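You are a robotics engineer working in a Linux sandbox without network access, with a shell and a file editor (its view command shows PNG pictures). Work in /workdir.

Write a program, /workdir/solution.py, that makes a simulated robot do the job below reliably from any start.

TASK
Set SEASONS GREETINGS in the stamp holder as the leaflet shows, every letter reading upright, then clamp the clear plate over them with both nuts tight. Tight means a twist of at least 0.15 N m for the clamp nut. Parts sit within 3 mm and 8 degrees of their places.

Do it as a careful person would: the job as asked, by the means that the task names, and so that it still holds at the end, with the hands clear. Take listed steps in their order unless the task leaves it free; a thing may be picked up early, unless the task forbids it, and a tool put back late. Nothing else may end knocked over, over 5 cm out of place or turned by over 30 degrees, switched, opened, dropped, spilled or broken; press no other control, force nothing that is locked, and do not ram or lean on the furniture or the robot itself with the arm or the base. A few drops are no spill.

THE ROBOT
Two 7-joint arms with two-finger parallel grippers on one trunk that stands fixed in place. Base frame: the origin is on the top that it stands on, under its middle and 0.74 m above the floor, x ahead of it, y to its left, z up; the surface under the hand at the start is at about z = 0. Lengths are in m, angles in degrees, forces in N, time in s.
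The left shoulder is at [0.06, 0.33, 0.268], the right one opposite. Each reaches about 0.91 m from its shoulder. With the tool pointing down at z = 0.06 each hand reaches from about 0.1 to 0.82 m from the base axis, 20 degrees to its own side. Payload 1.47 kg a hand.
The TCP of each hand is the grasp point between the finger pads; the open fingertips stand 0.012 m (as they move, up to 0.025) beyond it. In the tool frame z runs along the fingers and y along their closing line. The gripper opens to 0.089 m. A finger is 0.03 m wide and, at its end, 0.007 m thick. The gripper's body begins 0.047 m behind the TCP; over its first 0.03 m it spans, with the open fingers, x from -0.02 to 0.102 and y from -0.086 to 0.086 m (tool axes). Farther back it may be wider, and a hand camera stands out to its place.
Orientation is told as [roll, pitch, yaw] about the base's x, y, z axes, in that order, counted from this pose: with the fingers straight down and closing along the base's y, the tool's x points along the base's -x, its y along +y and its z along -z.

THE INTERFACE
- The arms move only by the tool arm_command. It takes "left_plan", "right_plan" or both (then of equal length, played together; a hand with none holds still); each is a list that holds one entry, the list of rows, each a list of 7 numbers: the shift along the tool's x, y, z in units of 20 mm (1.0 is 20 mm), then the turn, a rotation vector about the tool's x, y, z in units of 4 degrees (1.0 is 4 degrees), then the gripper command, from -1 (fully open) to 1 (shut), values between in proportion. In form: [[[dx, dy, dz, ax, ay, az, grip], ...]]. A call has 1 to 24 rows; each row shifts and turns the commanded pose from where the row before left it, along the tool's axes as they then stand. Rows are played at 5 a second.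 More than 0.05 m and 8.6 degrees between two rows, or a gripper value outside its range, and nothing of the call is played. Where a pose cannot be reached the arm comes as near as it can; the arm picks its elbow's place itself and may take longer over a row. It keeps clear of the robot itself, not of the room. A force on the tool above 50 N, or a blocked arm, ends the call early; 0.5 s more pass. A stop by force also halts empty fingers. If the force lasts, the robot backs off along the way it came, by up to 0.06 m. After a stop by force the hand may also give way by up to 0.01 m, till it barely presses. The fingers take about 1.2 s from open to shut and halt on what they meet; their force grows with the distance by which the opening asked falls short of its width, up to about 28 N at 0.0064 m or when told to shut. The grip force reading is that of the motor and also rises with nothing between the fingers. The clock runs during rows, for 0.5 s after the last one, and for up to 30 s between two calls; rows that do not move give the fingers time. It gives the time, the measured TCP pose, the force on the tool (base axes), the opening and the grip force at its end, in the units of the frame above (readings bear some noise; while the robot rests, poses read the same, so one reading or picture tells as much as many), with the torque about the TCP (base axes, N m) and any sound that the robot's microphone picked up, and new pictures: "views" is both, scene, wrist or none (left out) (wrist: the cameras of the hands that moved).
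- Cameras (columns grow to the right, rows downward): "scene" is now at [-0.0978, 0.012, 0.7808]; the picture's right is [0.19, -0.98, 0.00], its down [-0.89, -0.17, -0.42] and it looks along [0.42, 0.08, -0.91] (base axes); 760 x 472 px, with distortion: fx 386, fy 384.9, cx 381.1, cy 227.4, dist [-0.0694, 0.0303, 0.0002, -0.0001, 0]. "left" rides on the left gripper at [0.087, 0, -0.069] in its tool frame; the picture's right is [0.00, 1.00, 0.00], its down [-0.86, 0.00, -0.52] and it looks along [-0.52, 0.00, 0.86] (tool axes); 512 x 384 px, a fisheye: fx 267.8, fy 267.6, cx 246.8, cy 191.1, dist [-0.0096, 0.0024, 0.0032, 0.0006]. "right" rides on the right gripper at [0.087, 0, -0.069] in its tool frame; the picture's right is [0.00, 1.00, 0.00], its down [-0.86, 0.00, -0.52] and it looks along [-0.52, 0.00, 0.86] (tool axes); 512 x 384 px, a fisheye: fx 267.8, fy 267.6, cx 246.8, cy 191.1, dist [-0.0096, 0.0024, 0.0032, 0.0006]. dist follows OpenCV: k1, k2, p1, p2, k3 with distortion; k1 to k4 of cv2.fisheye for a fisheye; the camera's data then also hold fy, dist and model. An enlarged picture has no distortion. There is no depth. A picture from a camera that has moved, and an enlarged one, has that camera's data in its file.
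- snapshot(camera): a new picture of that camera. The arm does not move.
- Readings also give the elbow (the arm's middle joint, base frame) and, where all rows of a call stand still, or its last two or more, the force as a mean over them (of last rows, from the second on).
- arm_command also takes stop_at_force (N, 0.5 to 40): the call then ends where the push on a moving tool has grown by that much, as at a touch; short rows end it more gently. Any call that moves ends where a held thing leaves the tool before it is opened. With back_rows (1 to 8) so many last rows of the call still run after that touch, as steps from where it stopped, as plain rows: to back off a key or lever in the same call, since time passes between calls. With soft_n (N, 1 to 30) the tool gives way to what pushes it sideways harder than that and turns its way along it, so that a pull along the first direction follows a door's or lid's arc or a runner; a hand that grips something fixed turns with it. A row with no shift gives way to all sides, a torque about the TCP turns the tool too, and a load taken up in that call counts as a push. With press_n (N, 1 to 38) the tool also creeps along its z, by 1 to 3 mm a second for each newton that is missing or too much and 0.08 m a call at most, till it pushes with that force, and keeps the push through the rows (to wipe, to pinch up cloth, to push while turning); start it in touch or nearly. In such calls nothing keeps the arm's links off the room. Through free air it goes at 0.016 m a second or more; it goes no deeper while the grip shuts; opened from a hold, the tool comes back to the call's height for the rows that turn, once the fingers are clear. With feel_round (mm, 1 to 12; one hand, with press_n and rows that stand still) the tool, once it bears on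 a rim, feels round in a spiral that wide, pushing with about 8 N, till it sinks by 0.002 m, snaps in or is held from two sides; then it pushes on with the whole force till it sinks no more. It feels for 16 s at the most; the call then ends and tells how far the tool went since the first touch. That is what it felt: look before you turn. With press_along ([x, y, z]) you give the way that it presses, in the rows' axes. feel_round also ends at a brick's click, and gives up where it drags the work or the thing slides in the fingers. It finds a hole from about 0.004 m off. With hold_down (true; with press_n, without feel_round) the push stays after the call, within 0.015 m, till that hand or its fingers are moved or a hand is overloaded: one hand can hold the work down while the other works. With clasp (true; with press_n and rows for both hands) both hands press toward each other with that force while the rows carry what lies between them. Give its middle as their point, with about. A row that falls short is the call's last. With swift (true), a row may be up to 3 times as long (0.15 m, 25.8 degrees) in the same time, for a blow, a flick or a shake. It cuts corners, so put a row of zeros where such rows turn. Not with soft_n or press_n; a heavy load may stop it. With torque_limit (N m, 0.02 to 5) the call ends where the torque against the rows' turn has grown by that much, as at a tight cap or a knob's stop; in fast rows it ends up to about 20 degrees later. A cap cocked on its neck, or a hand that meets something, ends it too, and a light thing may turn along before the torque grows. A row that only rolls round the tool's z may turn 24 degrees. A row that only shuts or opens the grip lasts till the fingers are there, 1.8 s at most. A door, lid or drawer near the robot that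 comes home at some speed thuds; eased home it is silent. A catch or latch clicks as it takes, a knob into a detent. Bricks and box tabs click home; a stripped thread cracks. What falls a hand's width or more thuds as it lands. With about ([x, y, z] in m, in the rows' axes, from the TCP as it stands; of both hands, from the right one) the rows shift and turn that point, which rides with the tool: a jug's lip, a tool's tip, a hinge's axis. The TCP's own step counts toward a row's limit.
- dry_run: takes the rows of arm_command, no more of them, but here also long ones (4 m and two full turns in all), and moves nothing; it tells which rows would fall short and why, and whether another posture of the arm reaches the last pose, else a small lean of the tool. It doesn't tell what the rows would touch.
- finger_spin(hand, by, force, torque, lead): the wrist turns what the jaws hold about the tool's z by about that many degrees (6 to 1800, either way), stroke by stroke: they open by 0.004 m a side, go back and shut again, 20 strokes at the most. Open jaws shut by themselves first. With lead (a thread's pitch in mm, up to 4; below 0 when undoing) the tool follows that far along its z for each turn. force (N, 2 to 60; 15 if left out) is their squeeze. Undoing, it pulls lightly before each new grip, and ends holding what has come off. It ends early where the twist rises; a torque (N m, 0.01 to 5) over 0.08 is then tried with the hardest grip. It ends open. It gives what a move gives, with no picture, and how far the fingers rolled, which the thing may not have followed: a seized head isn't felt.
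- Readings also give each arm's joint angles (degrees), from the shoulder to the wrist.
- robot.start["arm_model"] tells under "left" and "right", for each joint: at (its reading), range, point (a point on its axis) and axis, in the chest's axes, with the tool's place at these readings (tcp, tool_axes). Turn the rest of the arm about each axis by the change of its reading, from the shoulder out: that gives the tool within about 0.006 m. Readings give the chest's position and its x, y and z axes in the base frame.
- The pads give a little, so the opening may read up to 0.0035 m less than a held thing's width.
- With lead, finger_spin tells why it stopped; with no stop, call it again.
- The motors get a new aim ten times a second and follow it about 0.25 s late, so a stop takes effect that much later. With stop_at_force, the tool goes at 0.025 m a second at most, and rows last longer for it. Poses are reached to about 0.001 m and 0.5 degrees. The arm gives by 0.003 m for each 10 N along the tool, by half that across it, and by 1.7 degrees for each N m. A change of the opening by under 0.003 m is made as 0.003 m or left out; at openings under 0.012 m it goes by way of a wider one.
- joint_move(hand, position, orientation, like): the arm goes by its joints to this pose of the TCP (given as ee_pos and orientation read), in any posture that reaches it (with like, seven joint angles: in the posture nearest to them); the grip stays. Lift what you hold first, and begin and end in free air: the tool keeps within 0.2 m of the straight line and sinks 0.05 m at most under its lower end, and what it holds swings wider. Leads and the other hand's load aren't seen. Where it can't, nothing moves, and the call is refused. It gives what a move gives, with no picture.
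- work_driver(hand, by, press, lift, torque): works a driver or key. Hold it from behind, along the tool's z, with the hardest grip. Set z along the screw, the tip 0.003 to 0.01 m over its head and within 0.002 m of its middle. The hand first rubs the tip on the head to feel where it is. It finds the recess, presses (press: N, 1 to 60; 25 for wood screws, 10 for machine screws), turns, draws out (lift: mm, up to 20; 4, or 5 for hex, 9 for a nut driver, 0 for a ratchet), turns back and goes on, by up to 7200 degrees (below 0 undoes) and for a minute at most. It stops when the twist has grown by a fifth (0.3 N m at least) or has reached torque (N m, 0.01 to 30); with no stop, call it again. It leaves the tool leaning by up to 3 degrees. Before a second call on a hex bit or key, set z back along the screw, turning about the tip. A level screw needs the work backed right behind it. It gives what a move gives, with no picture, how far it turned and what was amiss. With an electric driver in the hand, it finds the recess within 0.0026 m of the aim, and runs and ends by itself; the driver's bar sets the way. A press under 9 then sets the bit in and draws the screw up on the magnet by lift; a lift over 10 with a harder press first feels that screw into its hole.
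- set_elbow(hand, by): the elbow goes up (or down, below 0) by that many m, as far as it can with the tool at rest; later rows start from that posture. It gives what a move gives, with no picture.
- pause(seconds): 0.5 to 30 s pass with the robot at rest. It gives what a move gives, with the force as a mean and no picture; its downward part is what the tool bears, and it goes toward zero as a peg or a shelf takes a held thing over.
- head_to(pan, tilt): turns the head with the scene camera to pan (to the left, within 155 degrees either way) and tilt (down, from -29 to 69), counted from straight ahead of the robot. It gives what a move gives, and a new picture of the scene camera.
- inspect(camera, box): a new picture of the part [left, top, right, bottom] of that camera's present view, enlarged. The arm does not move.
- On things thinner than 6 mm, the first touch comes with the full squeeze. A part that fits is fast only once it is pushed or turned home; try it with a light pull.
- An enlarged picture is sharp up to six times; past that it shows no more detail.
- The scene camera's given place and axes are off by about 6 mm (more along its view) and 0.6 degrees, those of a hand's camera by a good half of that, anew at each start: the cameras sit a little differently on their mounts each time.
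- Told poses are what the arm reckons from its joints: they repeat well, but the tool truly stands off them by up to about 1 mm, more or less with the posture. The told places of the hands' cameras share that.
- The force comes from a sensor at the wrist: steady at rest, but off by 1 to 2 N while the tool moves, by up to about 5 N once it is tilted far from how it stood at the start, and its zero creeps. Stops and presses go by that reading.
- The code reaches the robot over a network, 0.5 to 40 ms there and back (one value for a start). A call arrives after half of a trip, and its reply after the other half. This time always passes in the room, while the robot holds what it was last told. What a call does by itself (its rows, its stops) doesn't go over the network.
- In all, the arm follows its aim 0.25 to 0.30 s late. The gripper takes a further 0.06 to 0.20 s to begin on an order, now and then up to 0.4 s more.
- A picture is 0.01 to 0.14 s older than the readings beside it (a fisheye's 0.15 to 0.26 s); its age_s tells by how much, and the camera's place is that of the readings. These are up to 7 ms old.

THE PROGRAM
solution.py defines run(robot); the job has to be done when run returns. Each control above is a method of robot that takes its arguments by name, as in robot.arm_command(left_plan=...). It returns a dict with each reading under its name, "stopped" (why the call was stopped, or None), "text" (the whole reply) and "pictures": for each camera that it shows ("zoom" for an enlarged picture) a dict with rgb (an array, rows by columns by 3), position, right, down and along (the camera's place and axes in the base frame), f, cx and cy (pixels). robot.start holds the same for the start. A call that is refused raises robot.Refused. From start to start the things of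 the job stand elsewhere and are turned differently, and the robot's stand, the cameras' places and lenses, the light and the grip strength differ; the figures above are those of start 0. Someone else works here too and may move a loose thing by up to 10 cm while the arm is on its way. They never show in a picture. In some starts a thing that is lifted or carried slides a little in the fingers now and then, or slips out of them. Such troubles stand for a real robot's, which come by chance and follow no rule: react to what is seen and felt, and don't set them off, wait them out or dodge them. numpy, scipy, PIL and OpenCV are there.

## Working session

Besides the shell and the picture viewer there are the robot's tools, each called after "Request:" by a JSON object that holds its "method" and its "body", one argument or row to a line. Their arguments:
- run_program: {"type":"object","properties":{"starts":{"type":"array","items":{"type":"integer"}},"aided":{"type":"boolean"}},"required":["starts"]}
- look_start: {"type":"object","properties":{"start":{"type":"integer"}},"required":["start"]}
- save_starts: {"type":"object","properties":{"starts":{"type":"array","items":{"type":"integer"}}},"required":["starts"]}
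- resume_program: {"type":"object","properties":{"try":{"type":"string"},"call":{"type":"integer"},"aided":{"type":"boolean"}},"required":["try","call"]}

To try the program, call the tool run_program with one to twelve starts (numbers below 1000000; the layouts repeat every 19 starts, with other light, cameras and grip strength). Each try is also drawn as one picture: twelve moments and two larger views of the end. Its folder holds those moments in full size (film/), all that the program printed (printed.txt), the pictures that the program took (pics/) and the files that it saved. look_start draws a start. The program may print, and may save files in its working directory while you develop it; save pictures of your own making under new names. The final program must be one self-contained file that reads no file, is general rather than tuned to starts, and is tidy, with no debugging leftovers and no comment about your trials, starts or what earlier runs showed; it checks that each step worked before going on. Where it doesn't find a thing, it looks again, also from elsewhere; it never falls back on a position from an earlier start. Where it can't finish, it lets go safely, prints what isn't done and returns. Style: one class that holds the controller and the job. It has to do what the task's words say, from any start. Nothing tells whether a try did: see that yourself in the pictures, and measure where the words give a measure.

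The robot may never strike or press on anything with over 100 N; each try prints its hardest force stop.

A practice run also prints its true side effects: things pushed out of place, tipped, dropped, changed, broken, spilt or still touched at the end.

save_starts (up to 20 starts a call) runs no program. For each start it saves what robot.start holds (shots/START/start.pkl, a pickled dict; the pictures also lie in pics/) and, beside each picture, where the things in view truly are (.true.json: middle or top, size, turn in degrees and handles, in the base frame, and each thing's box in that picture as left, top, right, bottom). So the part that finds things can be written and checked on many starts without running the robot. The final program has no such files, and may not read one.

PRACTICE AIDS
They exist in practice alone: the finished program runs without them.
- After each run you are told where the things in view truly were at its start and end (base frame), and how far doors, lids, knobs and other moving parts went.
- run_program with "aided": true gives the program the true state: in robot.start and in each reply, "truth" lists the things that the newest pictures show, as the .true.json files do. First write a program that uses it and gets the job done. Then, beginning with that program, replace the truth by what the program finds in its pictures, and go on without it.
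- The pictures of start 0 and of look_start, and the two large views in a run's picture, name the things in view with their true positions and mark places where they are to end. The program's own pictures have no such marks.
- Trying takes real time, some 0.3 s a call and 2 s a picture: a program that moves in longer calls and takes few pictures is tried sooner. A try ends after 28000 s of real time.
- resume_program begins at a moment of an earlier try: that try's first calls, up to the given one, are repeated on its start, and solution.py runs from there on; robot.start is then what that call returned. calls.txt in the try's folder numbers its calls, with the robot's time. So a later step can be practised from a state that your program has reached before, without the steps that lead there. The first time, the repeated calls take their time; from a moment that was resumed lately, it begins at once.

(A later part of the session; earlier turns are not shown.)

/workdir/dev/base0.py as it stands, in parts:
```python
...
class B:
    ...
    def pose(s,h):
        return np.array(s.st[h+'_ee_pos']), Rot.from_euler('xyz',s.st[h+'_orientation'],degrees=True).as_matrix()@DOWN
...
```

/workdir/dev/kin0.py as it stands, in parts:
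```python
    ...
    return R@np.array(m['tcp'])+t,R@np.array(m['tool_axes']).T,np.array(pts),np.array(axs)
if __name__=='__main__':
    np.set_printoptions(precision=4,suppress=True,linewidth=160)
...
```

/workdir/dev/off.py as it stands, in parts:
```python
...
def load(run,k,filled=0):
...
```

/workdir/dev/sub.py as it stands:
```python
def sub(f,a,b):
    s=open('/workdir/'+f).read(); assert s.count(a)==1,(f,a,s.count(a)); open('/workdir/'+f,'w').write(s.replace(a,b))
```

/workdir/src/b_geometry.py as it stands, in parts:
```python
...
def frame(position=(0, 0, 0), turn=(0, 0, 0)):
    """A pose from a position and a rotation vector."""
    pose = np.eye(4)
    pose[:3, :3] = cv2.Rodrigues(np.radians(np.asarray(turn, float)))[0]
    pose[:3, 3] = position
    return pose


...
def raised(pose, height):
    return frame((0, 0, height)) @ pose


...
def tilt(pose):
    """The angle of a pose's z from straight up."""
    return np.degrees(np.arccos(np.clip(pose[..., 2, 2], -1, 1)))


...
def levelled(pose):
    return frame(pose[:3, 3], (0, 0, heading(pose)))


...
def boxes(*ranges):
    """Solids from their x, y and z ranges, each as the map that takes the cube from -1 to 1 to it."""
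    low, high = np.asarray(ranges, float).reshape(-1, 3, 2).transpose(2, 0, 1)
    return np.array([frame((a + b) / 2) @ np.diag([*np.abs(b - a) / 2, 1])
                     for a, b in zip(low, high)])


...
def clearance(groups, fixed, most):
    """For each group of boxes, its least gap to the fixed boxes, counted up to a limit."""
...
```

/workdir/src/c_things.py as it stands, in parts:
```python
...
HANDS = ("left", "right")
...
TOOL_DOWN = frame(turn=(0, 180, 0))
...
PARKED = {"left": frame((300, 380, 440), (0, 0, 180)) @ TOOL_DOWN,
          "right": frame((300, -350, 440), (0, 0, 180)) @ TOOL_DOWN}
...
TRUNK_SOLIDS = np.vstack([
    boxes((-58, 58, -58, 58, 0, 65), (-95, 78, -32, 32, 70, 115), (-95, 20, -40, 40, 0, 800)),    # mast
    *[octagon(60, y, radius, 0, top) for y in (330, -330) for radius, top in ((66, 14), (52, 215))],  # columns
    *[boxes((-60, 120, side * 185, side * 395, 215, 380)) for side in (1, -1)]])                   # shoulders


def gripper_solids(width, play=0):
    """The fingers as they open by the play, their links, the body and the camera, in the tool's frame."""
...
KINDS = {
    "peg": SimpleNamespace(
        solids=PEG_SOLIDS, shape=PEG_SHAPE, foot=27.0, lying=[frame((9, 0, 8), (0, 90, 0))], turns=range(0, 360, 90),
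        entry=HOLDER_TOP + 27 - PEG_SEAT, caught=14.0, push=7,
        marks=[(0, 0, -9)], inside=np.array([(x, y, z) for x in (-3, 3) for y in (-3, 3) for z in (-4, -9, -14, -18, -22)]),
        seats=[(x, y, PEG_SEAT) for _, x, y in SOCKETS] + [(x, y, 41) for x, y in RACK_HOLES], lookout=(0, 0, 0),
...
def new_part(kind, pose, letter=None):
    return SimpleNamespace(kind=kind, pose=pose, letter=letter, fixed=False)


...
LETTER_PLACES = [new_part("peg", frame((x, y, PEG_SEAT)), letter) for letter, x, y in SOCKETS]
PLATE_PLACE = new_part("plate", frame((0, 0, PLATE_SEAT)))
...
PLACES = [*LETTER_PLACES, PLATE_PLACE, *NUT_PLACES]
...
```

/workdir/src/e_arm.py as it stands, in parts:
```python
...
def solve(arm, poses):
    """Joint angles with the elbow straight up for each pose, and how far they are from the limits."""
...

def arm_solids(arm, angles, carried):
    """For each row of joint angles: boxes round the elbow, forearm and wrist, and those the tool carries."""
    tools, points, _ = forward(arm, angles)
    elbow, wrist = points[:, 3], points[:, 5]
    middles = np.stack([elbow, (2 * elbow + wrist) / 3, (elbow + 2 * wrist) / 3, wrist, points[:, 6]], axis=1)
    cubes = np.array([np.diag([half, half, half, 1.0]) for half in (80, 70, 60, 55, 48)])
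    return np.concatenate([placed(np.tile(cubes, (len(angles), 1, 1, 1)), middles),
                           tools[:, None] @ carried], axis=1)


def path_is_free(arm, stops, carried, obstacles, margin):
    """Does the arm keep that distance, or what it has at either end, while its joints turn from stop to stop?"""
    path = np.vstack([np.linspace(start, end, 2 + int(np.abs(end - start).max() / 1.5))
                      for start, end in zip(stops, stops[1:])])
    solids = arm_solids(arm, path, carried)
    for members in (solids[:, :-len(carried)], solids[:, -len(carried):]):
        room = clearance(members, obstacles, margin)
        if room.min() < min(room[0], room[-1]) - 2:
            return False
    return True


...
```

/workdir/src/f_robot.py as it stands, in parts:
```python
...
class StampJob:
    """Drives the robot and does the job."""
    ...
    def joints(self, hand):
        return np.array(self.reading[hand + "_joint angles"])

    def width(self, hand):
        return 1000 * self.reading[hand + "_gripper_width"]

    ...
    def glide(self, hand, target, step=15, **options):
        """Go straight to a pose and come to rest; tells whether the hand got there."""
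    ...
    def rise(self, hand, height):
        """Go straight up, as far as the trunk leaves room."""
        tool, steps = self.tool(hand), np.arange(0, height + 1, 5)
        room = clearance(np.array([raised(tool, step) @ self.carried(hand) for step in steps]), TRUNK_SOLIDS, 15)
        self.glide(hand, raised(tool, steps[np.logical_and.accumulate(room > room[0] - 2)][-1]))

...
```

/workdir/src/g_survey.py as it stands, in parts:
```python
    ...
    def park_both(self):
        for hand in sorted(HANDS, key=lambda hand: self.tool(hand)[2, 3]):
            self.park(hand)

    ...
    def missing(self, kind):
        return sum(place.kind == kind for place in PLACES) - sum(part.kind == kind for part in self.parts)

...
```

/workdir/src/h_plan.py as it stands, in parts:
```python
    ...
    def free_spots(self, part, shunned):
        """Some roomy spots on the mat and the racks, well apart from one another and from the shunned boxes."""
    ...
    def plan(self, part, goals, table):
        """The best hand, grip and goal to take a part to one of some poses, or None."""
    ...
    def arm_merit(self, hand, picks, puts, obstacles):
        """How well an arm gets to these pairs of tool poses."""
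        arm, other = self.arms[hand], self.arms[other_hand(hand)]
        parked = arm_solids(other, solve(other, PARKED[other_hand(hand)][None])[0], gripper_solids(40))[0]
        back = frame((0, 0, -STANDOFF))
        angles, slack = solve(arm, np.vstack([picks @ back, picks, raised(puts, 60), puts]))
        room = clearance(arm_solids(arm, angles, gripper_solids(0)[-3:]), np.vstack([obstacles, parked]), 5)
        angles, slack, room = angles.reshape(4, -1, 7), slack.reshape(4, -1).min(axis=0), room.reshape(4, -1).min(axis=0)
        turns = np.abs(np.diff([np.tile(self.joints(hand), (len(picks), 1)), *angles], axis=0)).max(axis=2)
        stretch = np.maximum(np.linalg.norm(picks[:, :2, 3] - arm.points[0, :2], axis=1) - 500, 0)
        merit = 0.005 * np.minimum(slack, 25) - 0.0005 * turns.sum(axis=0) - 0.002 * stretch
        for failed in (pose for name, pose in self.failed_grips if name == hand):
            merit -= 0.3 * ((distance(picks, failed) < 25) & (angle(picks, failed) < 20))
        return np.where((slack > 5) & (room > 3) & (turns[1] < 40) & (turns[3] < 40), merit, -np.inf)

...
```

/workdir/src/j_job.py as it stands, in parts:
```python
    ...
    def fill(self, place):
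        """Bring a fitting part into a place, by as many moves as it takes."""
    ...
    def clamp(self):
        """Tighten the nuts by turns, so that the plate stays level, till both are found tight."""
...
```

Request:
{"method": "run_program", "body": {
  "starts": [40,45,46,52,55,44]
}}

```text
start 40: the program ran to its end; ended at 383 s after 158 calls; force stops 0; side effects: none; picture: runs/033_start40/film.png
truly, at the start (base frame, m): peg letter s middle [0.453, 0.094, 0.028], turned -58.0 degrees; peg letter e middle [0.264, 0.252, 0.028], turned 59.0 degrees; peg letter a middle [0.302, -0.32, 0.028], turned 105.0 degrees; peg letter s middle [0.523, 0.088, 0.008], turned -67.0 degrees; peg letter o middle [0.258, -0.341, 0.028], turned -153.0 degrees; peg letter n middle [0.425, -0.348, 0.028], turned 89.0 degrees; peg letter s middle [0.5, -0.216, 0.028], turned -68.0 degrees; peg letter g middle [0.463, 0.265, 0.018], turned 107.0 degrees; peg letter r middle [0.483, 0.03, 0.028], turned -120.0 degrees; peg letter e middle [0.385, -0.359, 0.028], turned -18.0 degrees; peg letter e middle [0.376, 0.266, 0.028], turned 52.0 degrees; peg letter t middle [0.307, 0.207, 0.028], turned 77.0 degrees; peg letter i middle [0.474, -0.034, 0.028], turned -125.0 degrees; peg letter n middle [0.508, 0.21, 0.028], turned 45.0 degrees; peg letter g middle [0.348, -0.354, 0.028], turned 140.0 degrees; peg letter s middle [0.465, -0.18, 0.028], turned 51.0 degrees
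truly, at the end (base frame, m): peg letter s middle [0.453, 0.094, 0.028], turned -58.0 degrees; peg letter e middle [0.264, 0.252, 0.028], turned 59.0 degrees; peg letter a middle [0.302, -0.32, 0.028], turned 105.0 degrees; peg letter s middle [0.523, 0.088, 0.008], turned -73.0 degrees; peg letter o middle [0.258, -0.341, 0.028], turned -153.0 degrees; peg letter n middle [0.425, -0.348, 0.028], turned 89.0 degrees; peg letter s middle [0.5, -0.216, 0.028], turned -68.0 degrees; peg letter g middle [0.463, 0.265, 0.018], turned 107.0 degrees; peg letter r middle [0.483, 0.03, 0.028], turned -120.0 degrees; peg letter e middle [0.385, -0.359, 0.028], turned -18.0 degrees; peg letter e middle [0.411, 0.0, 0.031], turned -90.0 degrees; peg letter t middle [0.307, 0.207, 0.028], turned 77.0 degrees; peg letter i middle [0.474, -0.034, 0.028], turned -125.0 degrees; peg letter n middle [0.508, 0.21, 0.028], turned 45.0 degrees; peg letter g middle [0.348, -0.354, 0.028], turned 140.0 degrees; peg letter s middle [0.411, 0.02, 0.031], turned -90.0 degrees
Trouble: no A came into its place
Trouble: no A came into its place
Trouble: no A came into its place
Trouble: no A came into its place
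Trouble: no A came into its place
Trouble: no A came into its place
Trouble: no A came into its place
Trouble: no A came into its place
Trouble: no A came into its place
Trouble: no A came into its place
Not done: set the A, set the S, set the O, set the N, set the S, set the G, set the R, set the E, set the E, set the T, set the I, set the N, set the G, set the S, set the plate, set the nut, set the nut, tighten the nuts

start 45: the program ran to its end; ended at 905 s after 634 calls; force stops 0; side effects: none; picture: runs/033_start45/film.png
truly, at the start (base frame, m): peg letter s middle [0.401, 0.129, 0.028], turned -106.0 degrees; peg letter e middle [0.41, 0.306, 0.028], turned -81.0 degrees; peg letter a middle [0.252, -0.256, 0.028], turned -147.0 degrees; peg letter s middle [0.455, 0.221, 0.028], turned -92.0 degrees; peg letter o middle [0.438, -0.291, 0.028], turned 31.0 degrees; peg letter n middle [0.428, -0.223, 0.028], turned 100.0 degrees; peg letter s middle [0.441, 0.013, 0.028], turned 136.0 degrees; peg letter g middle [0.458, 0.309, 0.028], turned -153.0 degrees; peg letter r middle [0.35, 0.187, 0.032], turned -90.0 degrees; peg letter e middle [0.392, -0.294, 0.028], turned 132.0 degrees; peg letter e middle [0.252, 0.23, 0.028], turned 100.0 degrees; peg letter t middle [0.405, 0.235, 0.032], turned -180.0 degrees; peg letter i middle [0.257, -0.194, 0.028], turned 34.0 degrees; peg letter n middle [0.279, 0.329, 0.028], turned -119.0 degrees; peg letter g middle [0.223, -0.303, 0.028], turned -18.0 degrees; peg letter s middle [0.475, -0.022, 0.019], turned 90.0 degrees
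truly, at the end (base frame, m): peg letter s middle [0.362, -0.05, 0.031], turned -90.0 degrees; peg letter e middle [0.319, 0.05, 0.031], turned -90.0 degrees; peg letter a middle [0.361, 0.03, 0.031], turned -90.0 degrees; peg letter s middle [0.361, 0.07, 0.031], turned -90.0 degrees; peg letter o middle [0.362, -0.01, 0.031], turned 90.0 degrees; peg letter n middle [0.362, -0.03, 0.031], turned 90.0 degrees; peg letter s middle [0.362, 0.01, 0.031], turned -90.0 degrees; peg letter g middle [0.458, 0.309, 0.028], turned -153.0 degrees; peg letter r middle [0.319, 0.07, 0.031], turned -90.0 degrees; peg letter e middle [0.319, 0.03, 0.031], turned -89.0 degrees; peg letter e middle [0.361, 0.05, 0.031], turned -89.0 degrees; peg letter t middle [0.319, 0.01, 0.031], turned -90.0 degrees; peg letter i middle [0.32, -0.01, 0.031], turned 89.0 degrees; peg letter n middle [0.279, 0.329, 0.028], turned -119.0 degrees; peg letter g middle [0.319, 0.09, 0.031], turned -90.0 degrees; peg letter s middle [0.475, -0.022, 0.019], turned 90.0 degrees
Trouble: no N came into its place
Trouble: no N came into its place
Trouble: no N came into its place
Trouble: no N came into its place
Trouble: no N came into its place
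Trouble: no N came into its place
Trouble: no N came into its place
Trouble: no N came into its place
Trouble: no N came into its place
Trouble: no N came into its place
Not done: set the N, set the G, set the S, set the plate, set the nut, set the nut, tighten the nuts

start 46: the program ran to its end; ended at 546 s after 276 calls; force stops 0; side effects: none; picture: runs/033_start46/film.png
truly, at the start (base frame, m): peg letter s middle [0.499, 0.086, 0.028], turned -31.0 degrees; peg letter e middle [0.233, 0.345, 0.028], turned -88.0 degrees; peg letter a middle [0.402, -0.251, 0.028], turned -77.0 degrees; peg letter s middle [0.494, 0.174, 0.028], turned -115.0 degrees; peg letter o middle [0.264, -0.232, 0.028], turned -165.0 degrees; peg letter n middle [0.471, -0.25, 0.028], turned 44.0 degrees; peg letter s middle [0.318, 0.136, 0.028], turned -158.0 degrees; peg letter g middle [0.506, 0.298, 0.028], turned -127.0 degrees; peg letter r middle [0.32, 0.198, 0.028], turned 82.0 degrees; peg letter e middle [0.361, -0.244, 0.028], turned -36.0 degrees; peg letter e middle [0.352, 0.356, 0.028], turned 71.0 degrees; peg letter t middle [0.492, 0.367, 0.028], turned 176.0 degrees; peg letter i middle [0.527, 0.136, 0.016], turned 4.0 degrees; peg letter n middle [0.376, 0.433, 0.008], turned -159.0 degrees; peg letter g middle [0.502, -0.161, 0.028], turned -20.0 degrees; peg letter s middle [0.307, -0.125, 0.028], turned 157.0 degrees
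truly, at the end (base frame, m): peg letter s middle [0.412, 0.06, 0.031], turned -90.0 degrees; peg letter e middle [0.233, 0.345, 0.028], turned -88.0 degrees; peg letter a middle [0.412, 0.081, 0.031], turned -90.0 degrees; peg letter s middle [0.494, 0.174, 0.028], turned -115.0 degrees; peg letter o middle [0.412, 0.04, 0.031], turned -90.0 degrees; peg letter n middle [0.412, 0.021, 0.031], turned 90.0 degrees; peg letter s middle [0.412, 0.001, 0.031], turned -90.0 degrees; peg letter g middle [0.506, 0.298, 0.028], turned -127.0 degrees; peg letter r middle [0.37, 0.121, 0.031], turned -90.0 degrees; peg letter e middle [0.361, -0.244, 0.028], turned -36.0 degrees; peg letter e middle [0.412, 0.1, 0.031], turned -90.0 degrees; peg letter t middle [0.492, 0.367, 0.028], turned 176.0 degrees; peg letter i middle [0.527, 0.136, 0.015], turned 3.0 degrees; peg letter n middle [0.376, 0.433, 0.008], turned -159.0 degrees; peg letter g middle [0.369, 0.141, 0.031], turned -90.0 degrees; peg letter s middle [0.411, 0.121, 0.031], turned -90.0 degrees
Trouble: no E came into its place
Trouble: no E came into its place
Trouble: no E came into its place
Trouble: no E came into its place
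Trouble: no E came into its place
Trouble: no E came into its place
Trouble: no E came into its place
Trouble: no E came into its place
Trouble: no E came into its place
Trouble: no E came into its place
Not done: set the E, set the E, set the T, set the I, set the N, set the G, set the S, set the plate, set the nut, set the nut, tighten the nuts

start 52: the program ran to its end; ended at 727 s after 517 calls; force stops 0; side effects: none; picture: runs/033_start52/film.png
truly, at the start (base frame, m): peg letter s middle [0.376, 0.067, 0.028], turned 6.0 degrees; peg letter e middle [0.151, 0.25, 0.028], turned 27.0 degrees; peg letter a middle [0.2, -0.27, 0.028], turned -67.0 degrees; peg letter s middle [0.219, 0.116, 0.028], turned 71.0 degrees; peg letter o middle [0.371, -0.342, 0.028], turned -98.0 degrees; peg letter n middle [0.355, -0.265, 0.032], turned -90.0 degrees; peg letter s middle [0.366, -0.112, 0.028], turned 91.0 degrees; peg letter g middle [0.463, 0.271, 0.008], turned -78.0 degrees; peg letter r middle [0.388, -0.037, 0.028], turned -24.0 degrees; peg letter e middle [0.329, -0.339, 0.028], turned -92.0 degrees; peg letter e middle [0.448, 0.204, 0.008], turned -71.0 degrees; peg letter t middle [0.304, 0.274, 0.028], turned -161.0 degrees; peg letter i middle [0.245, -0.217, 0.032], turned -90.0 degrees; peg letter n middle [0.187, 0.274, 0.028], turned 155.0 degrees; peg letter g middle [0.254, -0.341, 0.028], turned 42.0 degrees; peg letter s middle [0.379, -0.165, 0.028], turned 39.0 degrees
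truly, at the end (base frame, m): peg letter s middle [0.376, 0.067, 0.028], turned 6.0 degrees; peg letter e middle [0.151, 0.25, 0.028], turned 27.0 degrees; peg letter a middle [0.2, -0.27, 0.028], turned -68.0 degrees; peg letter s middle [0.219, 0.116, 0.028], turned 71.0 degrees; peg letter o middle [0.371, -0.342, 0.028], turned -98.0 degrees; peg letter n middle [0.355, -0.265, 0.032], turned -90.0 degrees; peg letter s middle [0.366, -0.112, 0.028], turned 91.0 degrees; peg letter g middle [0.463, 0.271, 0.008], turned -78.0 degrees; peg letter r middle [0.388, -0.037, 0.028], turned -24.0 degrees; peg letter e middle [0.329, -0.339, 0.028], turned -92.0 degrees; peg letter e middle [0.448, 0.204, 0.008], turned -71.0 degrees; peg letter t middle [0.304, 0.274, 0.028], turned -161.0 degrees; peg letter i middle [0.245, -0.217, 0.032], turned -90.0 degrees; peg letter n middle [0.187, 0.274, 0.028], turned 155.0 degrees; peg letter g middle [0.254, -0.341, 0.028], turned 42.0 degrees; peg letter s middle [0.311, 0.02, 0.031], turned -90.0 degrees
Trouble: no E came into its place
Trouble: no E came into its place
Trouble: no E came into its place
Trouble: no E came into its place
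Trouble: no E came into its place
Trouble: no E came into its place
Trouble: no E came into its place
Trouble: no E came into its place
Trouble: no E came into its place
Trouble: no E came into its place
Not done: set the E, set the A, set the S, set the O, set the N, set the S, set the G, set the R, set the E, set the E, set the T, set the I, set the N, set the G, set the S, set the plate, set the nut, set the nut, tighten the nuts

start 55: the program ran to its end; ended at 381 s after 146 calls; force stops 0; side effects: none; picture: runs/033_start55/film.png
truly, at the start (base frame, m): peg letter s middle [0.602, 0.241, 0.008], turned -170.0 degrees; peg letter e middle [0.281, 0.355, 0.028], turned 120.0 degrees; peg letter a middle [0.266, -0.235, 0.028], turned 20.0 degrees; peg letter s middle [0.497, 0.086, 0.028], turned 65.0 degrees; peg letter o middle [0.315, -0.252, 0.028], turned -109.0 degrees; peg letter n middle [0.495, -0.187, 0.028], turned 51.0 degrees; peg letter s middle [0.474, 0.154, 0.028], turned -51.0 degrees; peg letter g middle [0.414, 0.374, 0.028], turned -68.0 degrees; peg letter r middle [0.472, 0.208, 0.028], turned -127.0 degrees; peg letter e middle [0.414, -0.245, 0.028], turned 53.0 degrees; peg letter e middle [0.244, 0.358, 0.028], turned -35.0 degrees; peg letter t middle [0.344, 0.363, 0.028], turned -158.0 degrees; peg letter i middle [0.329, -0.071, 0.028], turned 17.0 degrees; peg letter n middle [0.301, 0.304, 0.028], turned -131.0 degrees; peg letter g middle [0.499, -0.237, 0.028], turned 145.0 degrees; peg letter s middle [0.459, 0.01, 0.028], turned -105.0 degrees
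truly, at the end (base frame, m): peg letter s middle [0.602, 0.241, 0.008], turned -170.0 degrees; peg letter e middle [0.281, 0.355, 0.028], turned 120.0 degrees; peg letter a middle [0.266, -0.235, 0.028], turned 20.0 degrees; peg letter s middle [0.497, 0.086, 0.028], turned 64.0 degrees; peg letter o middle [0.315, -0.252, 0.028], turned -109.0 degrees; peg letter n middle [0.495, -0.187, 0.028], turned 51.0 degrees; peg letter s middle [0.411, 0.119, 0.031], turned -90.0 degrees; peg letter g middle [0.414, 0.374, 0.028], turned -68.0 degrees; peg letter r middle [0.472, 0.208, 0.028], turned -127.0 degrees; peg letter e middle [0.414, -0.245, 0.028], turned 53.0 degrees; peg letter e middle [0.244, 0.358, 0.028], turned -35.0 degrees; peg letter t middle [0.344, 0.363, 0.028], turned -158.0 degrees; peg letter i middle [0.329, -0.071, 0.028], turned 17.0 degrees; peg letter n middle [0.301, 0.304, 0.028], turned -131.0 degrees; peg letter g middle [0.499, -0.237, 0.028], turned 144.0 degrees; peg letter s middle [0.459, 0.01, 0.028], turned -105.0 degrees
Trouble: no E came into its place
Trouble: no E came into its place
Trouble: no E came into its place
Trouble: no E came into its place
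Trouble: no E came into its place
Trouble: no E came into its place
Trouble: no E came into its place
Trouble: no E came into its place
Trouble: no E came into its place
Trouble: no E came into its place
Not done: set the E, set the A, set the S, set the O, set the N, set the S, set the G, set the R, set the E, set the E, set the T, set the I, set the N, set the G, set the S, set the plate, set the nut, set the nut, tighten the nuts

start 44: the program ran to its end; ended at 1301 s after 567 calls; force stops 0; side effects: none; picture: runs/033_start44/film.png
truly, at the start (base frame, m): peg letter s middle [0.485, 0.152, 0.028], turned 163.0 degrees; peg letter e middle [0.4, 0.235, 0.032], turned 0.0 degrees; peg letter a middle [0.434, -0.309, 0.028], turned -72.0 degrees; peg letter s middle [0.324, -0.016, 0.028], turned -145.0 degrees; peg letter o middle [0.314, -0.232, 0.028], turned -27.0 degrees; peg letter n middle [0.274, -0.27, 0.028], turned 84.0 degrees; peg letter s middle [0.312, -0.099, 0.028], turned 162.0 degrees; peg letter g middle [0.27, 0.329, 0.028], turned 24.0 degrees; peg letter r middle [0.501, 0.105, 0.028], turned 147.0 degrees; peg letter e middle [0.279, -0.302, 0.028], turned -20.0 degrees; peg letter e middle [0.382, 0.314, 0.028], turned 92.0 degrees; peg letter t middle [0.57, 0.293, 0.018], turned -19.0 degrees; peg letter i middle [0.483, 0.017, 0.028], turned 68.0 degrees; peg letter n middle [0.234, 0.31, 0.028], turned 47.0 degrees; peg letter g middle [0.5, -0.247, 0.028], turned 98.0 degrees; peg letter s middle [0.322, 0.034, 0.028], turned 48.0 degrees
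truly, at the end (base frame, m): peg letter s middle [0.485, 0.152, 0.028], turned 163.0 degrees; peg letter e middle [0.411, 0.05, 0.031], turned -90.0 degrees; peg letter a middle [0.411, 0.031, 0.031], turned -90.0 degrees; peg letter s middle [0.412, -0.05, 0.031], turned -90.0 degrees; peg letter o middle [0.411, -0.009, 0.031], turned 90.0 degrees; peg letter n middle [0.411, -0.029, 0.031], turned -90.0 degrees; peg letter s middle [0.411, 0.071, 0.031], turned -90.0 degrees; peg letter g middle [0.27, 0.329, 0.028], turned 24.0 degrees; peg letter r middle [0.369, 0.07, 0.031], turned -90.0 degrees; peg letter e middle [0.369, 0.051, 0.031], turned -90.0 degrees; peg letter e middle [0.369, 0.031, 0.031], turned -90.0 degrees; peg letter t middle [0.428, 0.258, 0.034], turned 1.0 degrees; peg letter i middle [0.483, 0.017, 0.028], turned 68.0 degrees; peg letter n middle [0.234, 0.31, 0.028], turned 47.0 degrees; peg letter g middle [0.369, 0.091, 0.031], turned -90.0 degrees; peg letter s middle [0.412, 0.011, 0.031], turned -90.0 degrees
Trouble: the right hand was stopped on its way
Trouble: the left hand was stopped on its way
Trouble: the left hand has no free way
Trouble: no T can be taken
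Trouble: no T came into its place
Trouble: no T can be taken
Trouble: no T can be taken
Trouble: a peg is not where it was seen
Trouble: no T came into its place
Trouble: a peg is not where it was seen
Not done: set the T, set the I, set the N, set the G, set the S, set the plate, set the nut, set the nut, tighten the nuts
```

```bash
cd /workdir; grep -n -m1 -B8 -A6 "no free way" runs/033_start55/log.txt | cut -c1-200; grep -n -m1 -B8 -A6 "no free way" runs/033_start40/log.txt | cut -c1-200; python3 dev/lg.py 033_start44 30
```

```text
57-  66.5    92 c54   glide left err [-0.4 -0.3  0.2] [-0.2  0.1  0.1] z 83.2 F [0.2, -0.2, 0.0] w 15.8 
58-  69.8    96 c55   glide left err [ 0.1 -0.6  1.4] [-0.1 -0.   0.1] z 59.9 F [-1.5, 0.8, 4.3] w 15.8 
59-  72.7    99 c57   glide left err [-0.3 -0.  -0.1] [-0. -0. -0.] z 104.7 F [0.0, -0.5, -0.3] w 26.1 
60-  72.7   100 c58     locate v58 sup 0.90 [411.37 119.54  39.54] [ 0.4 -0.7  0.5]
61-  72.7   100 c58     fit v58 sup 0.88 [411.28 119.24  39.95] [ 0.  -0.   0.5]
62-  72.7   100 c58 measure peg S [411.28 119.24  39.95] [ 0.  -0.   0.5] tilt 0 
63-  72.7   104 c58 plan E ('right', 'E', [281.0, 356.0, 37.0], 'tilt 8/7', [6.0, -0.0, 15.5], ('aside', [285.0, 185.0, 37.0], 0))
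64-  78.2   107 c59   travel left [300. 380. 440.] [-11. -39.  -0. 115.  -0. 104. -11.]
65:  78.2   108 c59 MISHAP in travel the right hand has no free way
66-  78.2   112 c59 plan E ('right', 'E', [281.0, 356.0, 37.0], 'tilt 8/7', [-6.0, 0.0, 15.5], ('aside', [285.0, 185.0, 37.0], 0))
67-  78.2   112 c59 MISHAP in travel the right hand has no free way
68-  78.2   115 c59 plan E ('right', 'E', [281.0, 356.0, 37.0], 'tilt 8/7', [6.0, -0.0, 15.5], ('aside', [285.0, 185.0, 37.0], 0))
69-  78.2   116 c59 MISHAP in travel the right hand has no free way
70-  78.2   120 c59 plan E ('right', 'E', [281.0, 356.0, 37.0], 'tilt 8/7', [-6.0, 0.0, 15.5], ('aside', [285.0, 185.0, 37.0], 0))
71-  78.2   121 c59 MISHAP in travel the right hand has no free way
78- 107.6   132 c70 held shift [-0.28 -0.14 -0.3 ] [-0.2  0.2  0. ] goal [-0.26  0.62  0.21] 
79- 108.8   133 c71   glide left err [0.1 0.  0.1] [-0.   0.1 -0.3] z 81.0 F [0.2, 0.3, -0.1] w 16.0 
80- 112.2   136 c72   glide left err [ 0.4 -0.2  1.6] [-0.   0.1  0.2] z 58.0 F [-0.9, 1.1, 3.3] w 16.0 
81- 114.5   139 c74   glide left err [-0.   0.6 -1.6] [ 0.2 -0.3 -0. ] z 100.2 F [0.2, 0.1, -0.2] w 26.0 
82- 114.5   140 c75     locate v75 sup 0.98 [411.39   1.    39.9 ] [-0.8 -0.2  0.3]
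83- 114.5   140 c75     fit v75 sup 0.96 [411.37   0.97  40.01] [-0.  -0.   0.3]
84- 114.5   140 c75 measure peg E [411.37   0.97  40.01] [-0.  -0.   0.3] tilt 0 
85- 114.5   140 c75 plan A ('left', 'A', [302.0, -320.0, 37.0], 'tilt 0/0', [9.0, -0.0, 20.5], 'FINAL')
86: 114.5   142 c75 MISHAP in travel the left hand has no free way
87- 114.5   142 c75 plan A ('left', 'A', [302.0, -320.0, 37.0], 'tilt 0/0', [9.0, -0.0, 20.5], 'FINAL')
88- 114.5   143 c75 MISHAP in travel the left hand has no free way
89- 114.5   143 c75 plan A ('left', 'A', [302.0, -320.0, 37.0], 'tilt 0/0', [9.0, -0.0, 20.5], 'FINAL')
90- 114.5   145 c75 MISHAP in travel the left hand has no free way
91- 114.5   145 c75 plan A ('left', 'A', [302.0, -320.0, 37.0], 'tilt 0/0', [9.0, -0.0, 20.5], 'FINAL')
92- 114.5   146 c75 MISHAP in travel the left hand has no free way
== 033_start44 FAIL 1300.7 2995 c567 texts 0 tight 0 slides 
   116.1 c84 MISHAP in travel the right hand was stopped on its way
   309.8 c224 MISHAP in travel the left hand was stopped on its way
   314.5 c236 MISHAP in travel the left hand has no free way
   314.5 c236 MISHAP in travel the left hand has no free way
   314.5 c236 MISHAP in travel the left hand has no free way
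   398.3 aside T l [570, 293, 8] 30/60 -> [428, 268, 35] t90
   423.4 c299 MISHAP in travel the left hand has no free way
   436.4 c328 MISHAP in fill no T can be taken
   685.0 c380 MISHAP in travel the right hand has no free way
   685.0 c380 MISHAP in travel the right hand has no free way
   685.0 c380 MISHAP in travel the right hand has no free way
   685.0 c380 MISHAP in travel the right hand has no free way
   685.0 c380 MISHAP in travel the right hand has no free way
   685.0 c380 MISHAP in travel the right hand has no free way
   685.0 c380 MISHAP in travel the right hand has no free way
   685.0 c380 MISHAP in travel the right hand has no free way
   685.0 c380 MISHAP in travel the right hand has no free way
   685.0 c380 MISHAP in travel the right hand has no free way
   685.0 c380 MISHAP in travel the right hand has no free way
   685.0 c380 MISHAP in travel the right hand has no free way
   685.0 c380 MISHAP in travel the right hand has no free way
   685.0 c380 MISHAP in travel the right hand has no free way
   685.0 c380 MISHAP in travel the right hand has no free way
   685.0 c380 MISHAP in travel the right hand has no free way
   685.0 c380 MISHAP in travel the right hand has no free way
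   685.0 c380 MISHAP in travel the right hand has no free way
   685.0 c380 MISHAP in travel the right hand has no free way
   685.0 c380 MISHAP in travel the right hand has no free way
   685.0 c380 MISHAP in travel the right hand has no free way
   685.0 c380 MISHAP in travel the right hand has no free way
   ... 32 more
```

```bash
cd /workdir; cat > /tmp/o2.py <<'E'
exec(open('/workdir/dev/off.py').read())
job=load('033_start55',0,0)
arm=job.arms['left']
print(arm.points)
for xyz in ((281,356,60),(281,356,105),(302,320,60),(151,250,60)):
  for yaw in (0,90,180,270):
    tool=frame(xyz,(0,0,yaw))@TOOL_DOWN
    a,s=solve(arm,tool[None]); S=arm_solids(arm,a,gripper_solids(0)[-3:])
    print(xyz,yaw,a[0],s, [ (k,j,round(clearance(S[:,k:k+1],TRUNK_SOLIDS[j:j+1],20)[0])) for k in range(8) for j in range(len(TRUNK_SOLIDS)) if clearance(S[:,k:k+1],TRUNK_SOLIDS[j:j+1],20)[0]<5])
print(len(TRUNK_SOLIDS))
E
python3 /tmp/o2.py; grep -n -B6 -A3 "stopped on its way" runs/033_start44/log.txt | cut -c1-220 | head -40
```

```text
[[ 59.9 330.1 267.8]
 [ 59.9 330.1 267.8]
 [-21.3 392.6 542.4]
 [ 25.1 375.4 560. ]
 [344.9 238.4 512.2]
 [344.9 238.4 512.2]
 [414.1 206.9 415.2]]
(281, 356, 60) 0 [ -6.7 -32.4   0.  177.5  -0.   34.9 173.3] [1.7] [(2, 19, -54)]
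(281, 356, 60) 90 [ -6.7 -32.4   0.  177.5  -0.   34.9 -96.7] [3.5] [(2, 19, -54)]
(281, 356, 60) 180 [ -6.7 -32.5   0.  177.6  -0.   34.9  -6.7] [3.4] [(2, 19, -54)]
(281, 356, 60) 270 [ -6.7 -32.4   0.  177.6  -0.   34.9  83.3] [3.4] [(2, 19, -54)]
(281, 356, 105) 0 [ -6.7 -43.4   0.  174.2  -0.   49.2 173.3] [1.7] [(2, 19, -33)]
(281, 356, 105) 90 [ -6.7 -43.4   0.  174.2  -0.   49.2 -96.7] [6.8] [(2, 19, -33)]
(281, 356, 105) 180 [ -6.7 -43.4   0.  174.2  -0.   49.2  -6.7] [6.8] [(2, 19, -33)]
(281, 356, 105) 270 [ -6.7 -43.4   0.  174.2  -0.   49.2  83.3] [6.8] [(2, 19, -33)]
(302, 320, 60) 0 [   2.4  -26.4    0.   173.9   -0.    32.6 -177.6] [-2.6] [(2, 19, -37)]
(302, 320, 60) 90 [  2.4 -26.4   0.  173.9  -0.   32.6 -87.6] [7.1] [(2, 19, -37)]
(302, 320, 60) 180 [  2.4 -26.4   0.  173.9  -0.   32.6   2.4] [7.1] [(2, 19, -37)]
(302, 320, 60) 270 [  2.4 -26.4   0.  173.9  -0.   32.6  92.4] [7.1] [(2, 19, -37)]
(151, 250, 60) 0 [  41.3 -111.4    0.   198.1   -0.    93.3 -138.7] [-17.1] [(1, 19, -16), (2, 7, -1), (2, 8, -1), (2, 9, -1), (2, 10, -1), (2, 19, -81), (3, 19, -81), (4, 10, 1), (4, 19, -17), (5, 7, 1), (5, 10, -2), (5, 19, -12), (7, 19, -35)]
(151, 250, 60) 90 [  41.3 -111.5    0.   198.1   -0.    93.4  -48.7] [-17.1] [(1, 19, -16), (2, 7, -1), (2, 8, -1), (2, 9, -1), (2, 10, -1), (2, 19, -81), (3, 19, -81), (4, 10, 1), (4, 19, -17), (5, 10, -2), (5, 19, -27)]
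(151, 250, 60) 180 [  41.3 -111.5    0.   198.1   -0.    93.4   41.3] [-17.1] [(1, 19, -16), (2, 7, -1), (2, 8, -1), (2, 9, -1), (2, 10, -1), (2, 19, -81), (3, 19, -81), (4, 10, 1), (4, 19, -17), (5, 7, 1), (5, 10, -2), (5, 19, -12), (6, 10, 4)]
(151, 250, 60) 270 [  41.3 -111.4    0.   198.1   -0.    93.3  131.3] [-17.1] [(1, 19, -16), (2, 7, -1), (2, 8, -1), (2, 9, -1), (2, 10, -1), (2, 19, -81), (3, 19, -81), (4, 10, 1), (4, 19, -17), (5, 10, -2), (5, 19, -27)]
21
91- 108.0   139 c79 measure peg A [ 433.71 -308.83   37.07] [ 0.  -0.  17.6] tilt 0 
92- 108.0   140 c79 plan A ('right', 'A', [434.0, -309.0, 37.0], 'tilt 0/0', [-6.0, 0.0, 18.5], 'FINAL')
93- 109.5   140 c80   glide right err [-0.3  0.1  0.2] [-0.   0.  -0.2] z 77.8 F [-0.3, 0.2, -0.1] w 26.1 
94- 111.5   142 c81   glide right err [-0.   0.1 -0.3] [0.1 0.  0.3] z 55.3 F [-0.4, 0.5, 0.1] w 26.1 
95- 114.4   145 c83   glide right err [-0.2 -0.2 -0.5] [-0.   0.1  0. ] z 124.8 F [-0.2, 0.1, -0.1] w 15.9 
96- 116.1   147 c84   stopped joint_move stopped (right hand): the held thing left the tool; the commanded pose is now the measured one [[0.2, 0.3, -0.4], [-2.5, 4.7, -0.6]]
97: 116.1   147 c84 MISHAP in travel the right hand was stopped on its way
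98- 116.1   147 c84 RECOVER holds False
99- 118.8   148 c86   glide right err [  5.2 -10.4   0.4] [ 0.  -0.1  0. ] z 176.4 F [-0.3, 0.3, -0.2] w 26.1 STOP
100- 121.8   150 c87   travel right [ 300. -350.  440.] [ -4. -40.  -0. 115.  -0. 104.  -4.]
--
263- 299.8   356 c219 measure peg E [381.69 313.86  37.04] [  -0.    -0.  -177.7] tilt 0 
264- 299.8   356 c219 plan E ('left', 'E', [382.0, 314.0, 37.0], 'tilt 0/0', [-6.0, 0.0, 18.5], 'FINAL')
265- 301.3   357 c220   glide left err [-0.5  0.1 -0.2] [0.3 0.  0.3] z 77.3 F [0.8, -0.1, 0.0] w 26.1 
266- 303.3   359 c221   glide left err [-0.3 -0.1 -0.5] [ 0.3  0.  -0.2] z 55.0 F [0.7, -0.3, 0.0] w 26.1 
267- 306.4   363 c223   glide left err [-0.1  0.3 -0.3] [-0. -0.  0.] z 124.7 F [0.5, -0.1, -0.3] w 15.9 
268- 309.8   366 c224   stopped joint_move stopped (left hand): the held thing left the tool; the commanded pose is now the measured one [[0.6, -0.1, -0.1], [-0.6, 0.0, 0.0]]
269: 309.8   366 c224 MISHAP in travel the left hand was stopped on its way
270- 309.8   366 c224 RECOVER holds False
271- 312.8   368 c226   glide left err [-0.4 -0.1  0.9] [-0. -0.  0.] z 185.8 F [0.9, -0.2, 0.0] w 26.1 
272- 314.5   370 c227   travel left [300. 380. 440.] [-11. -39.  -0. 115.  -0. 104. -11.]
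```

```bash
cd /workdir; python3 - <<'E'
exec(open('dev/sub.py').read())
sub('src/c_things.py','''for radius, top in ((66, 14), (52, 215))],  # columns
    *[boxes((-60, 120, side * 185, side * 395, 215, 380)) for side in (1, -1)]])                   # shoulders
''','''for radius, top in ((66, 14), (52, 215))]])  # columns
SHOULDER_SOLIDS = boxes(*[(-60, 120, side * 185, side * 395, 215, 380) for side in (1, -1)])
''')
sub('src/e_arm.py','''def arm_solids(arm, angles, carried):''','''def arm_solids(arm, angles, carried):''')
sub('src/e_arm.py','''def path_is_free(arm, stops, carried, obstacles, margin):''','''def arm_room(arm, angles, carried, obstacles, most):
    """For each row of joint angles: how much room the arm's links have, and how much its tool."""
    solids = arm_solids(arm, angles, carried)
    return np.array([clearance(solids[:, :-len(carried)], obstacles, most),
                     clearance(solids[:, -len(carried):], np.vstack([obstacles, SHOULDER_SOLIDS]), most)])


def path_is_free(arm, stops, carried, obstacles, margin):''')
sub('src/e_arm.py','''    solids = arm_solids(arm, path, carried)
    for members in (solids[:, :-len(carried)], solids[:, -len(carried):]):
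        room = clearance(members, obstacles, margin)
        if room.min() < min(room[0], room[-1]) - 2:
            return False
    return True
''','''    return all(room.min() >= min(room[0], room[-1]) - 2 for room in arm_room(arm, path, carried, obstacles, margin))
''')
sub('src/h_plan.py','''        room = clearance(arm_solids(arm, angles, gripper_solids(0)[-3:]), np.vstack([obstacles, parked]), 5)
''','''        room = arm_room(arm, angles, gripper_solids(0)[-3:], np.vstack([obstacles, parked]), 5).min(axis=0)
''')
sub('src/f_robot.py','''for step in steps]), TRUNK_SOLIDS, 15)''','''for step in steps]),
                         np.vstack([TRUNK_SOLIDS, SHOULDER_SOLIDS]), 15)''')
E
python3 dev/build.py dev/tail.py
cat > dev/kin.py <<'E'
# python3 dev/kin.py RUN [survey] [filled]: the whole job offline, kinematics only
exec(open('/workdir/dev/off.py').read())
import collections
def kinematic(job,verbose=False):
    st=SimpleNamespace(tool=dict(PARKED),joints={h:solve(job.arms[h],PARKED[h][None])[0][0] for h in HANDS},width=dict(left=26,right=26),moves=0,notes=[],clock=0)
    job.tool=lambda h:st.tool[h]; job.joints=lambda h:st.joints[h]; job.width=lambda h:st.width[h]
    def go(h,p,like=None):
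        a,s=solve(job.arms[h],p[None]); st.tool[h]=p; st.joints[h]=a[0]; job.aims[h]=p
        if s[0]<0: st.notes.append('LIMIT %s %s %.0f'%(h,p[:3,3].round(),s[0]))
        return True
    job.glide=lambda h,t,**k:go(h,t)
    def swing(h,p,like): st.moves+=1; return go(h,p)
    job.swing=swing
    def sf(h,o): job.openings[h]=o; st.width[h]=o if o else (job.held.width if job.held else 24.5)
    job.set_fingers=sf
    job.play=lambda *a,**k:True
    def measure(h,part):
        if part.kind=='nut' and 20<tilt(part.pose)<31 and part.pose[2,3]>18 and getattr(part,'set',0): part.pose=levelled(raised(part.pose,-3))
        if part.kind=='peg' and part.letter is None and tilt(part.pose)<8:
            left=collections.Counter(p.letter for p in LETTER_PLACES)-collections.Counter(p.letter for p in job.parts if p.letter)
            part.letter=list(left)[-1]
    job.measure=measure
    job.sight_held=lambda goal,f:goal
    job.insert=lambda goal:job.glide(job.held.hand,goal@job.held.grip)
    job.run_down=lambda goal:None
    job.spin=lambda *a,**k:0
    put=job.put
    def put2(plan):
        p0=plan.part.pose; plan.part.set=1
        if not plan.place or (plan.hand=='left')!=(p0[1,3]>0) and abs(p0[1,3])>150:
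            st.notes.append('%s %s %s%s t%.0f %.0f/%.0f->%s t%.0f'%(plan.hand[0],'FINAL' if plan.place else 'aside',plan.part.letter or plan.part.kind,p0[:3,3].round().astype(int).tolist(),tilt(p0),180-tilt(p0@plan.grip),180-tilt(plan.goal@plan.grip),plan.goal[:3,3].round().astype(int).tolist(),tilt(plan.goal)))
        put(plan)
    job.put=put2
    tr=job.travel
    def travel(h,t):
        try: tr(h,t)
        except NoWay:
            n='NOWAY %s %s->%s%s'%(h,st.tool[h][:3,3].round(),t[:3,3].round(),' held' if job.held else '')
            if sum('NOWAY' in x for x in st.notes)<4: st.notes.append(n)
            raise
    job.travel=travel
    job.park_both=lambda:StampJob.park_both(job)
    t=time.time(); ok='OK'
    try:
        for place in PLACES:
            if place is PLATE_PLACE: job.park_both()
            job.fill(place)
        job.reading['stopped']='torque'; job.clamp(); job.park_both()
    except Mishap as e: ok='FAIL '+str(e)
    return '%s %.0fs swings %d'%(ok,time.time()-t,st.moves)+''.join('\n     '+n for n in st.notes)
if __name__=='__main__':
    for run in sys.argv[1:]:
        job=load(run,0,0)
        miss={k:job.missing(k) for k in KINDS if job.missing(k)}
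        for k,n in miss.items():
            for i in range(n):
                job.parts.append(new_part(k,None)); job.parts[-1].pose=frame((0,0,900))
                job.parts[-1].pose=raised(job.free_spots(job.parts[-1],np.zeros((0,4,4)))[0],KINDS[k].foot)
        print(run,'layout',int(run.split('start')[1])%19,miss,kinematic(job),flush=True)
E
export OMP_NUM_THREADS=1; (python3 dev/kin.py 033_start40 033_start45 033_start46 > /tmp/k1.txt 2>&1 &) ; python3 dev/kin.py 033_start52 033_start55 033_start44; sleep 20; cat /tmp/k1.txt
```

```text
1820 lines
033_start52 layout 14 {'nut': 2} FAIL no nut came into its place 137s swings 77
     r FINAL E[151, 250, 37] t0 15/15->[311, 0, 40] t0
     l FINAL A[200, -270, 37] t0 0/0->[311, -20, 40] t0
     l FINAL G[254, -341, 37] t0 0/0->[269, 40, 40] t0
     l aside peg[456, 208, 8] t91 2/0->[335, -245, 35] t90
     r aside peg[335, -245, 35] t90 45/45->[327, 161, 54] t0
     r aside peg[452, 269, 8] t87 50/37->[328, -241, 54] t0
     l FINAL I[245, -217, 41] t0 0/0->[269, -60, 40] t0
     r FINAL N[187, 274, 37] t0 0/0->[269, -80, 40] t0
     l aside nut[365, -75, 18] t0 0/0->[375, -75, 18] t0
     l aside nut[375, -75, 18] t0 0/0->[375, -75, 18] t0
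     l aside nut[375, -75, 18] t0 0/0->[375, -75, 18] t0
     l aside nut[375, -75, 18] t0 0/0->[375, -75, 18] t0
     l aside nut[375, -75, 18] t0 0/0->[375, -75, 18] t0
     l aside nut[375, -75, 18] t0 0/0->[375, -75, 18] t0
     l aside nut[375, -75, 18] t0 0/0->[375, -75, 18] t0
     l aside nut[375, -75, 18] t0 0/0->[375, -75, 18] t0
     l aside nut[375, -75, 18] t0 0/0->[375, -75, 18] t0
     l aside nut[375, -75, 18] t0 0/0->[375, -75, 18] t0
     l aside nut[375, -75, 18] t0 0/0->[375, -75, 18] t0
     l aside nut[375, -75, 18] t0 0/0->[375, -75, 18] t0
033_start55 layout 17 {} FAIL no nut came into its place 99s swings 81
     l aside E[281, 356, 37] t0 7/7->[372, 309, 54] t0
     r FINAL E[244, 359, 37] t0 0/0->[369, 100, 40] t0
     l aside peg[591, 239, 8] t90 22/22->[423, -133, 35] t90
     r aside peg[423, -133, 35] t90 23/67->[427, 261, 54] t0
     l aside nut[239, -118, 18] t1 1/0->[255, -115, 18] t0
     l aside nut[255, -115, 18] t0 0/0->[255, -115, 18] t0
     l aside nut[255, -115, 18] t0 0/0->[255, -115, 18] t0
     l aside nut[255, -115, 18] t0 0/0->[255, -115, 18] t0
     l aside nut[255, -115, 18] t0 0/0->[255, -115, 18] t0
     l aside nut[255, -115, 18] t0 0/0->[255, -115, 18] t0
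     l aside nut[255, -115, 18] t0 0/0->[255, -115, 18] t0
     l aside nut[255, -115, 18] t0 0/0->[255, -115, 18] t0
     l aside nut[255, -115, 18] t0 0/0->[255, -115, 18] t0
     l aside nut[255, -115, 18] t0 0/0->[255, -115, 18] t0
     l aside nut[255, -115, 18] t0 0/0->[255, -115, 18] t0
     l aside nut[255, -115, 18] t0 0/0->[255, -115, 18] t0
033_start44 layout 6 {} FAIL no nut came into its place 91s swings 77
     l FINAL N[273, -270, 37] t0 0/0->[411, -30, 40] t0
     l FINAL E[278, -302, 37] t0 0/0->[369, 30, 40] t0
     l aside peg[570, 292, 8] t180 30/60->[428, 268, 35] t90
     l aside peg[428, 268, 35] t90 45/45->[372, -239, 54] t0
     r FINAL N[234, 311, 37] t0 0/0->[369, -30, 40] t0
     r FINAL G[270, 330, 37] t0 0/0->[369, -50, 40] t0
     l FINAL plate[190, -175, 6] t0 0/0->[390, 10, 53] t0
     l aside nut[248, 3, 18] t0 0/0->[255, 5, 18] t0
     l aside nut[255, 5, 18] t0 0/0->[255, 5, 18] t0
     l aside nut[255, 5, 18] t0 0/0->[255, 5, 18] t0
     l aside nut[255, 5, 18] t0 0/0->[255, 5, 18] t0
     l aside nut[255, 5, 18] t0 0/0->[255, 5, 18] t0
     l aside nut[255, 5, 18] t0 0/0->[255, 5, 18] t0
     l aside nut[255, 5, 18] t0 0/0->[255, 5, 18] t0
     l aside nut[255, 5, 18] t0 0/0->[255, 5, 18] t0
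     l aside nut[255, 5, 18] t0 0/0->[255, 5, 18] t0
     l aside nut[255, 5, 18] t0 0/0->[255, 5, 18] t0
     l aside nut[255, 5, 18] t0 0/0->[255, 5, 18] t0
     l aside nut[255, 5, 18] t0 0/0->[255, 5, 18] t0
033_start40 layout 2 {} FAIL no nut came into its place 131s swings 84
     l FINAL O[258, -341, 37] t0 0/0->[411, -60, 40] t0
     r FINAL E[264, 253, 37] t0 0/0->[369, 0, 40] t0
     l aside peg[520, 98, 8] t91 39/37->[428, -232, 35] t90
     r aside peg[428, -232, 35] t90 22/67->[427, 161, 54] t0
     l aside peg[472, 268, 18] t89 52/38->[373, -289, 54] t0
     l aside nut[171, -120, 8] t0 0/0->[255, -75, 18] t0
     l aside nut[255, -75, 18] t0 0/0->[255, -75, 18] t0
     l aside nut[255, -75, 18] t0 0/0->[255, -75, 18] t0
     l aside nut[255, -75, 18] t0 0/0->[255, -75, 18] t0
     l aside nut[255, -75, 18] t0 0/0->[255, -75, 18] t0
     l aside nut[255, -75, 18] t0 0/0->[255, -75, 18] t0
     l aside nut[255, -75, 18] t0 0/0->[255, -75, 18] t0
     l aside nut[255, -75, 18] t0 0/0->[255, -75, 18] t0
     l aside nut[255, -75, 18] t0 0/0->[255, -75, 18] t0
     l aside nut[255, -75, 18] t0 0/0->[255, -75, 18] t0
     l aside nut[255, -75, 18] t0 0/0->[255, -75, 18] t0
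     l aside nut[255, -75, 18] t0 0/0->[255, -75, 18] t0
033_start45 layout 7 {'nut': 1} FAIL no nut came into its place 111s swings 75
     r FINAL E[252, 230, 37] t0 0/0->[361, 50, 40] t0
     l FINAL A[252, -256, 37] t0 0/0->[361, 30, 40] t0
     l FINAL G[223, -303, 37] t0 0/0->[319, 90, 40] t0
     r aside peg[486, -23, 18] t58 32/0->[330, 264, 35] t90
     l aside peg[330, 264, 35] t90 45/45->[378, -239, 54] t0
     r aside nut[425, -65, 18] t0 0/0->[425, -65, 18] t0
     r aside nut[425, -65, 18] t0 0/0->[425, -65, 18] t0
     r aside nut[425, -65, 18] t0 0/0->[425, -65, 18] t0
     r aside nut[425, -65, 18] t0 0/0->[425, -65, 18] t0
     r aside nut[425, -65, 18] t0 0/0->[425, -65, 18] t0
     r aside nut[425, -65, 18] t0 0/0->[425, -65, 18] t0
     r aside nut[425, -65, 18] t0 0/0->[425, -65, 18] t0
     r aside nut[425, -65, 18] t0 0/0->[425, -65, 18] t0
     r aside nut[425, -65, 18] t0 0/0->[425, -65, 18] t0
     r aside nut[425, -65, 18] t0 0/0->[425, -65, 18] t0
     r aside nut[425, -65, 18] t0 0/0->[425, -65, 18] t0
     r aside nut[425, -65, 18] t0 0/0->[425, -65, 18] t0
033_start46 layout 8 {} FAIL no nut came into its place 81s swings 74
     r FINAL E[233, 346, 37] t0 0/0->[369, 100, 40] t0
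     l aside peg[536, 137, 21] t51 11/45->[372, -189, 54] t0
     l aside peg[374, 442, 8] t91 38/53->[427, -189, 54] t0
     r FINAL plate[204, 153, 7] t4 4/0->[390, 60, 53] t0
     l aside nut[235, -136, 18] t0 0/0->[254, -124, 18] t0
     l aside nut[254, -124, 18] t0 0/0->[254, -124, 18] t0
     l aside nut[254, -124, 18] t0 0/0->[254, -124, 18] t0
     l aside nut[254, -124, 18] t0 0/0->[254, -124, 18] t0
     l aside nut[254, -124, 18] t0 0/0->[254, -124, 18] t0
     l aside nut[254, -124, 18] t0 0/0->[254, -124, 18] t0
     l aside nut[254, -124, 18] t0 0/0->[254, -124, 18] t0
     l aside nut[254, -124, 18] t0 0/0->[254, -124, 18] t0
     l aside nut[254, -124, 18] t0 0/0->[254, -124, 18] t0
     l aside nut[254, -124, 18] t0 0/0->[254, -124, 18] t0
     l aside nut[254, -124, 18] t0 0/0->[254, -124, 18] t0
     l aside nut[254, -124, 18] t0 0/0->[254, -124, 18] t0
```

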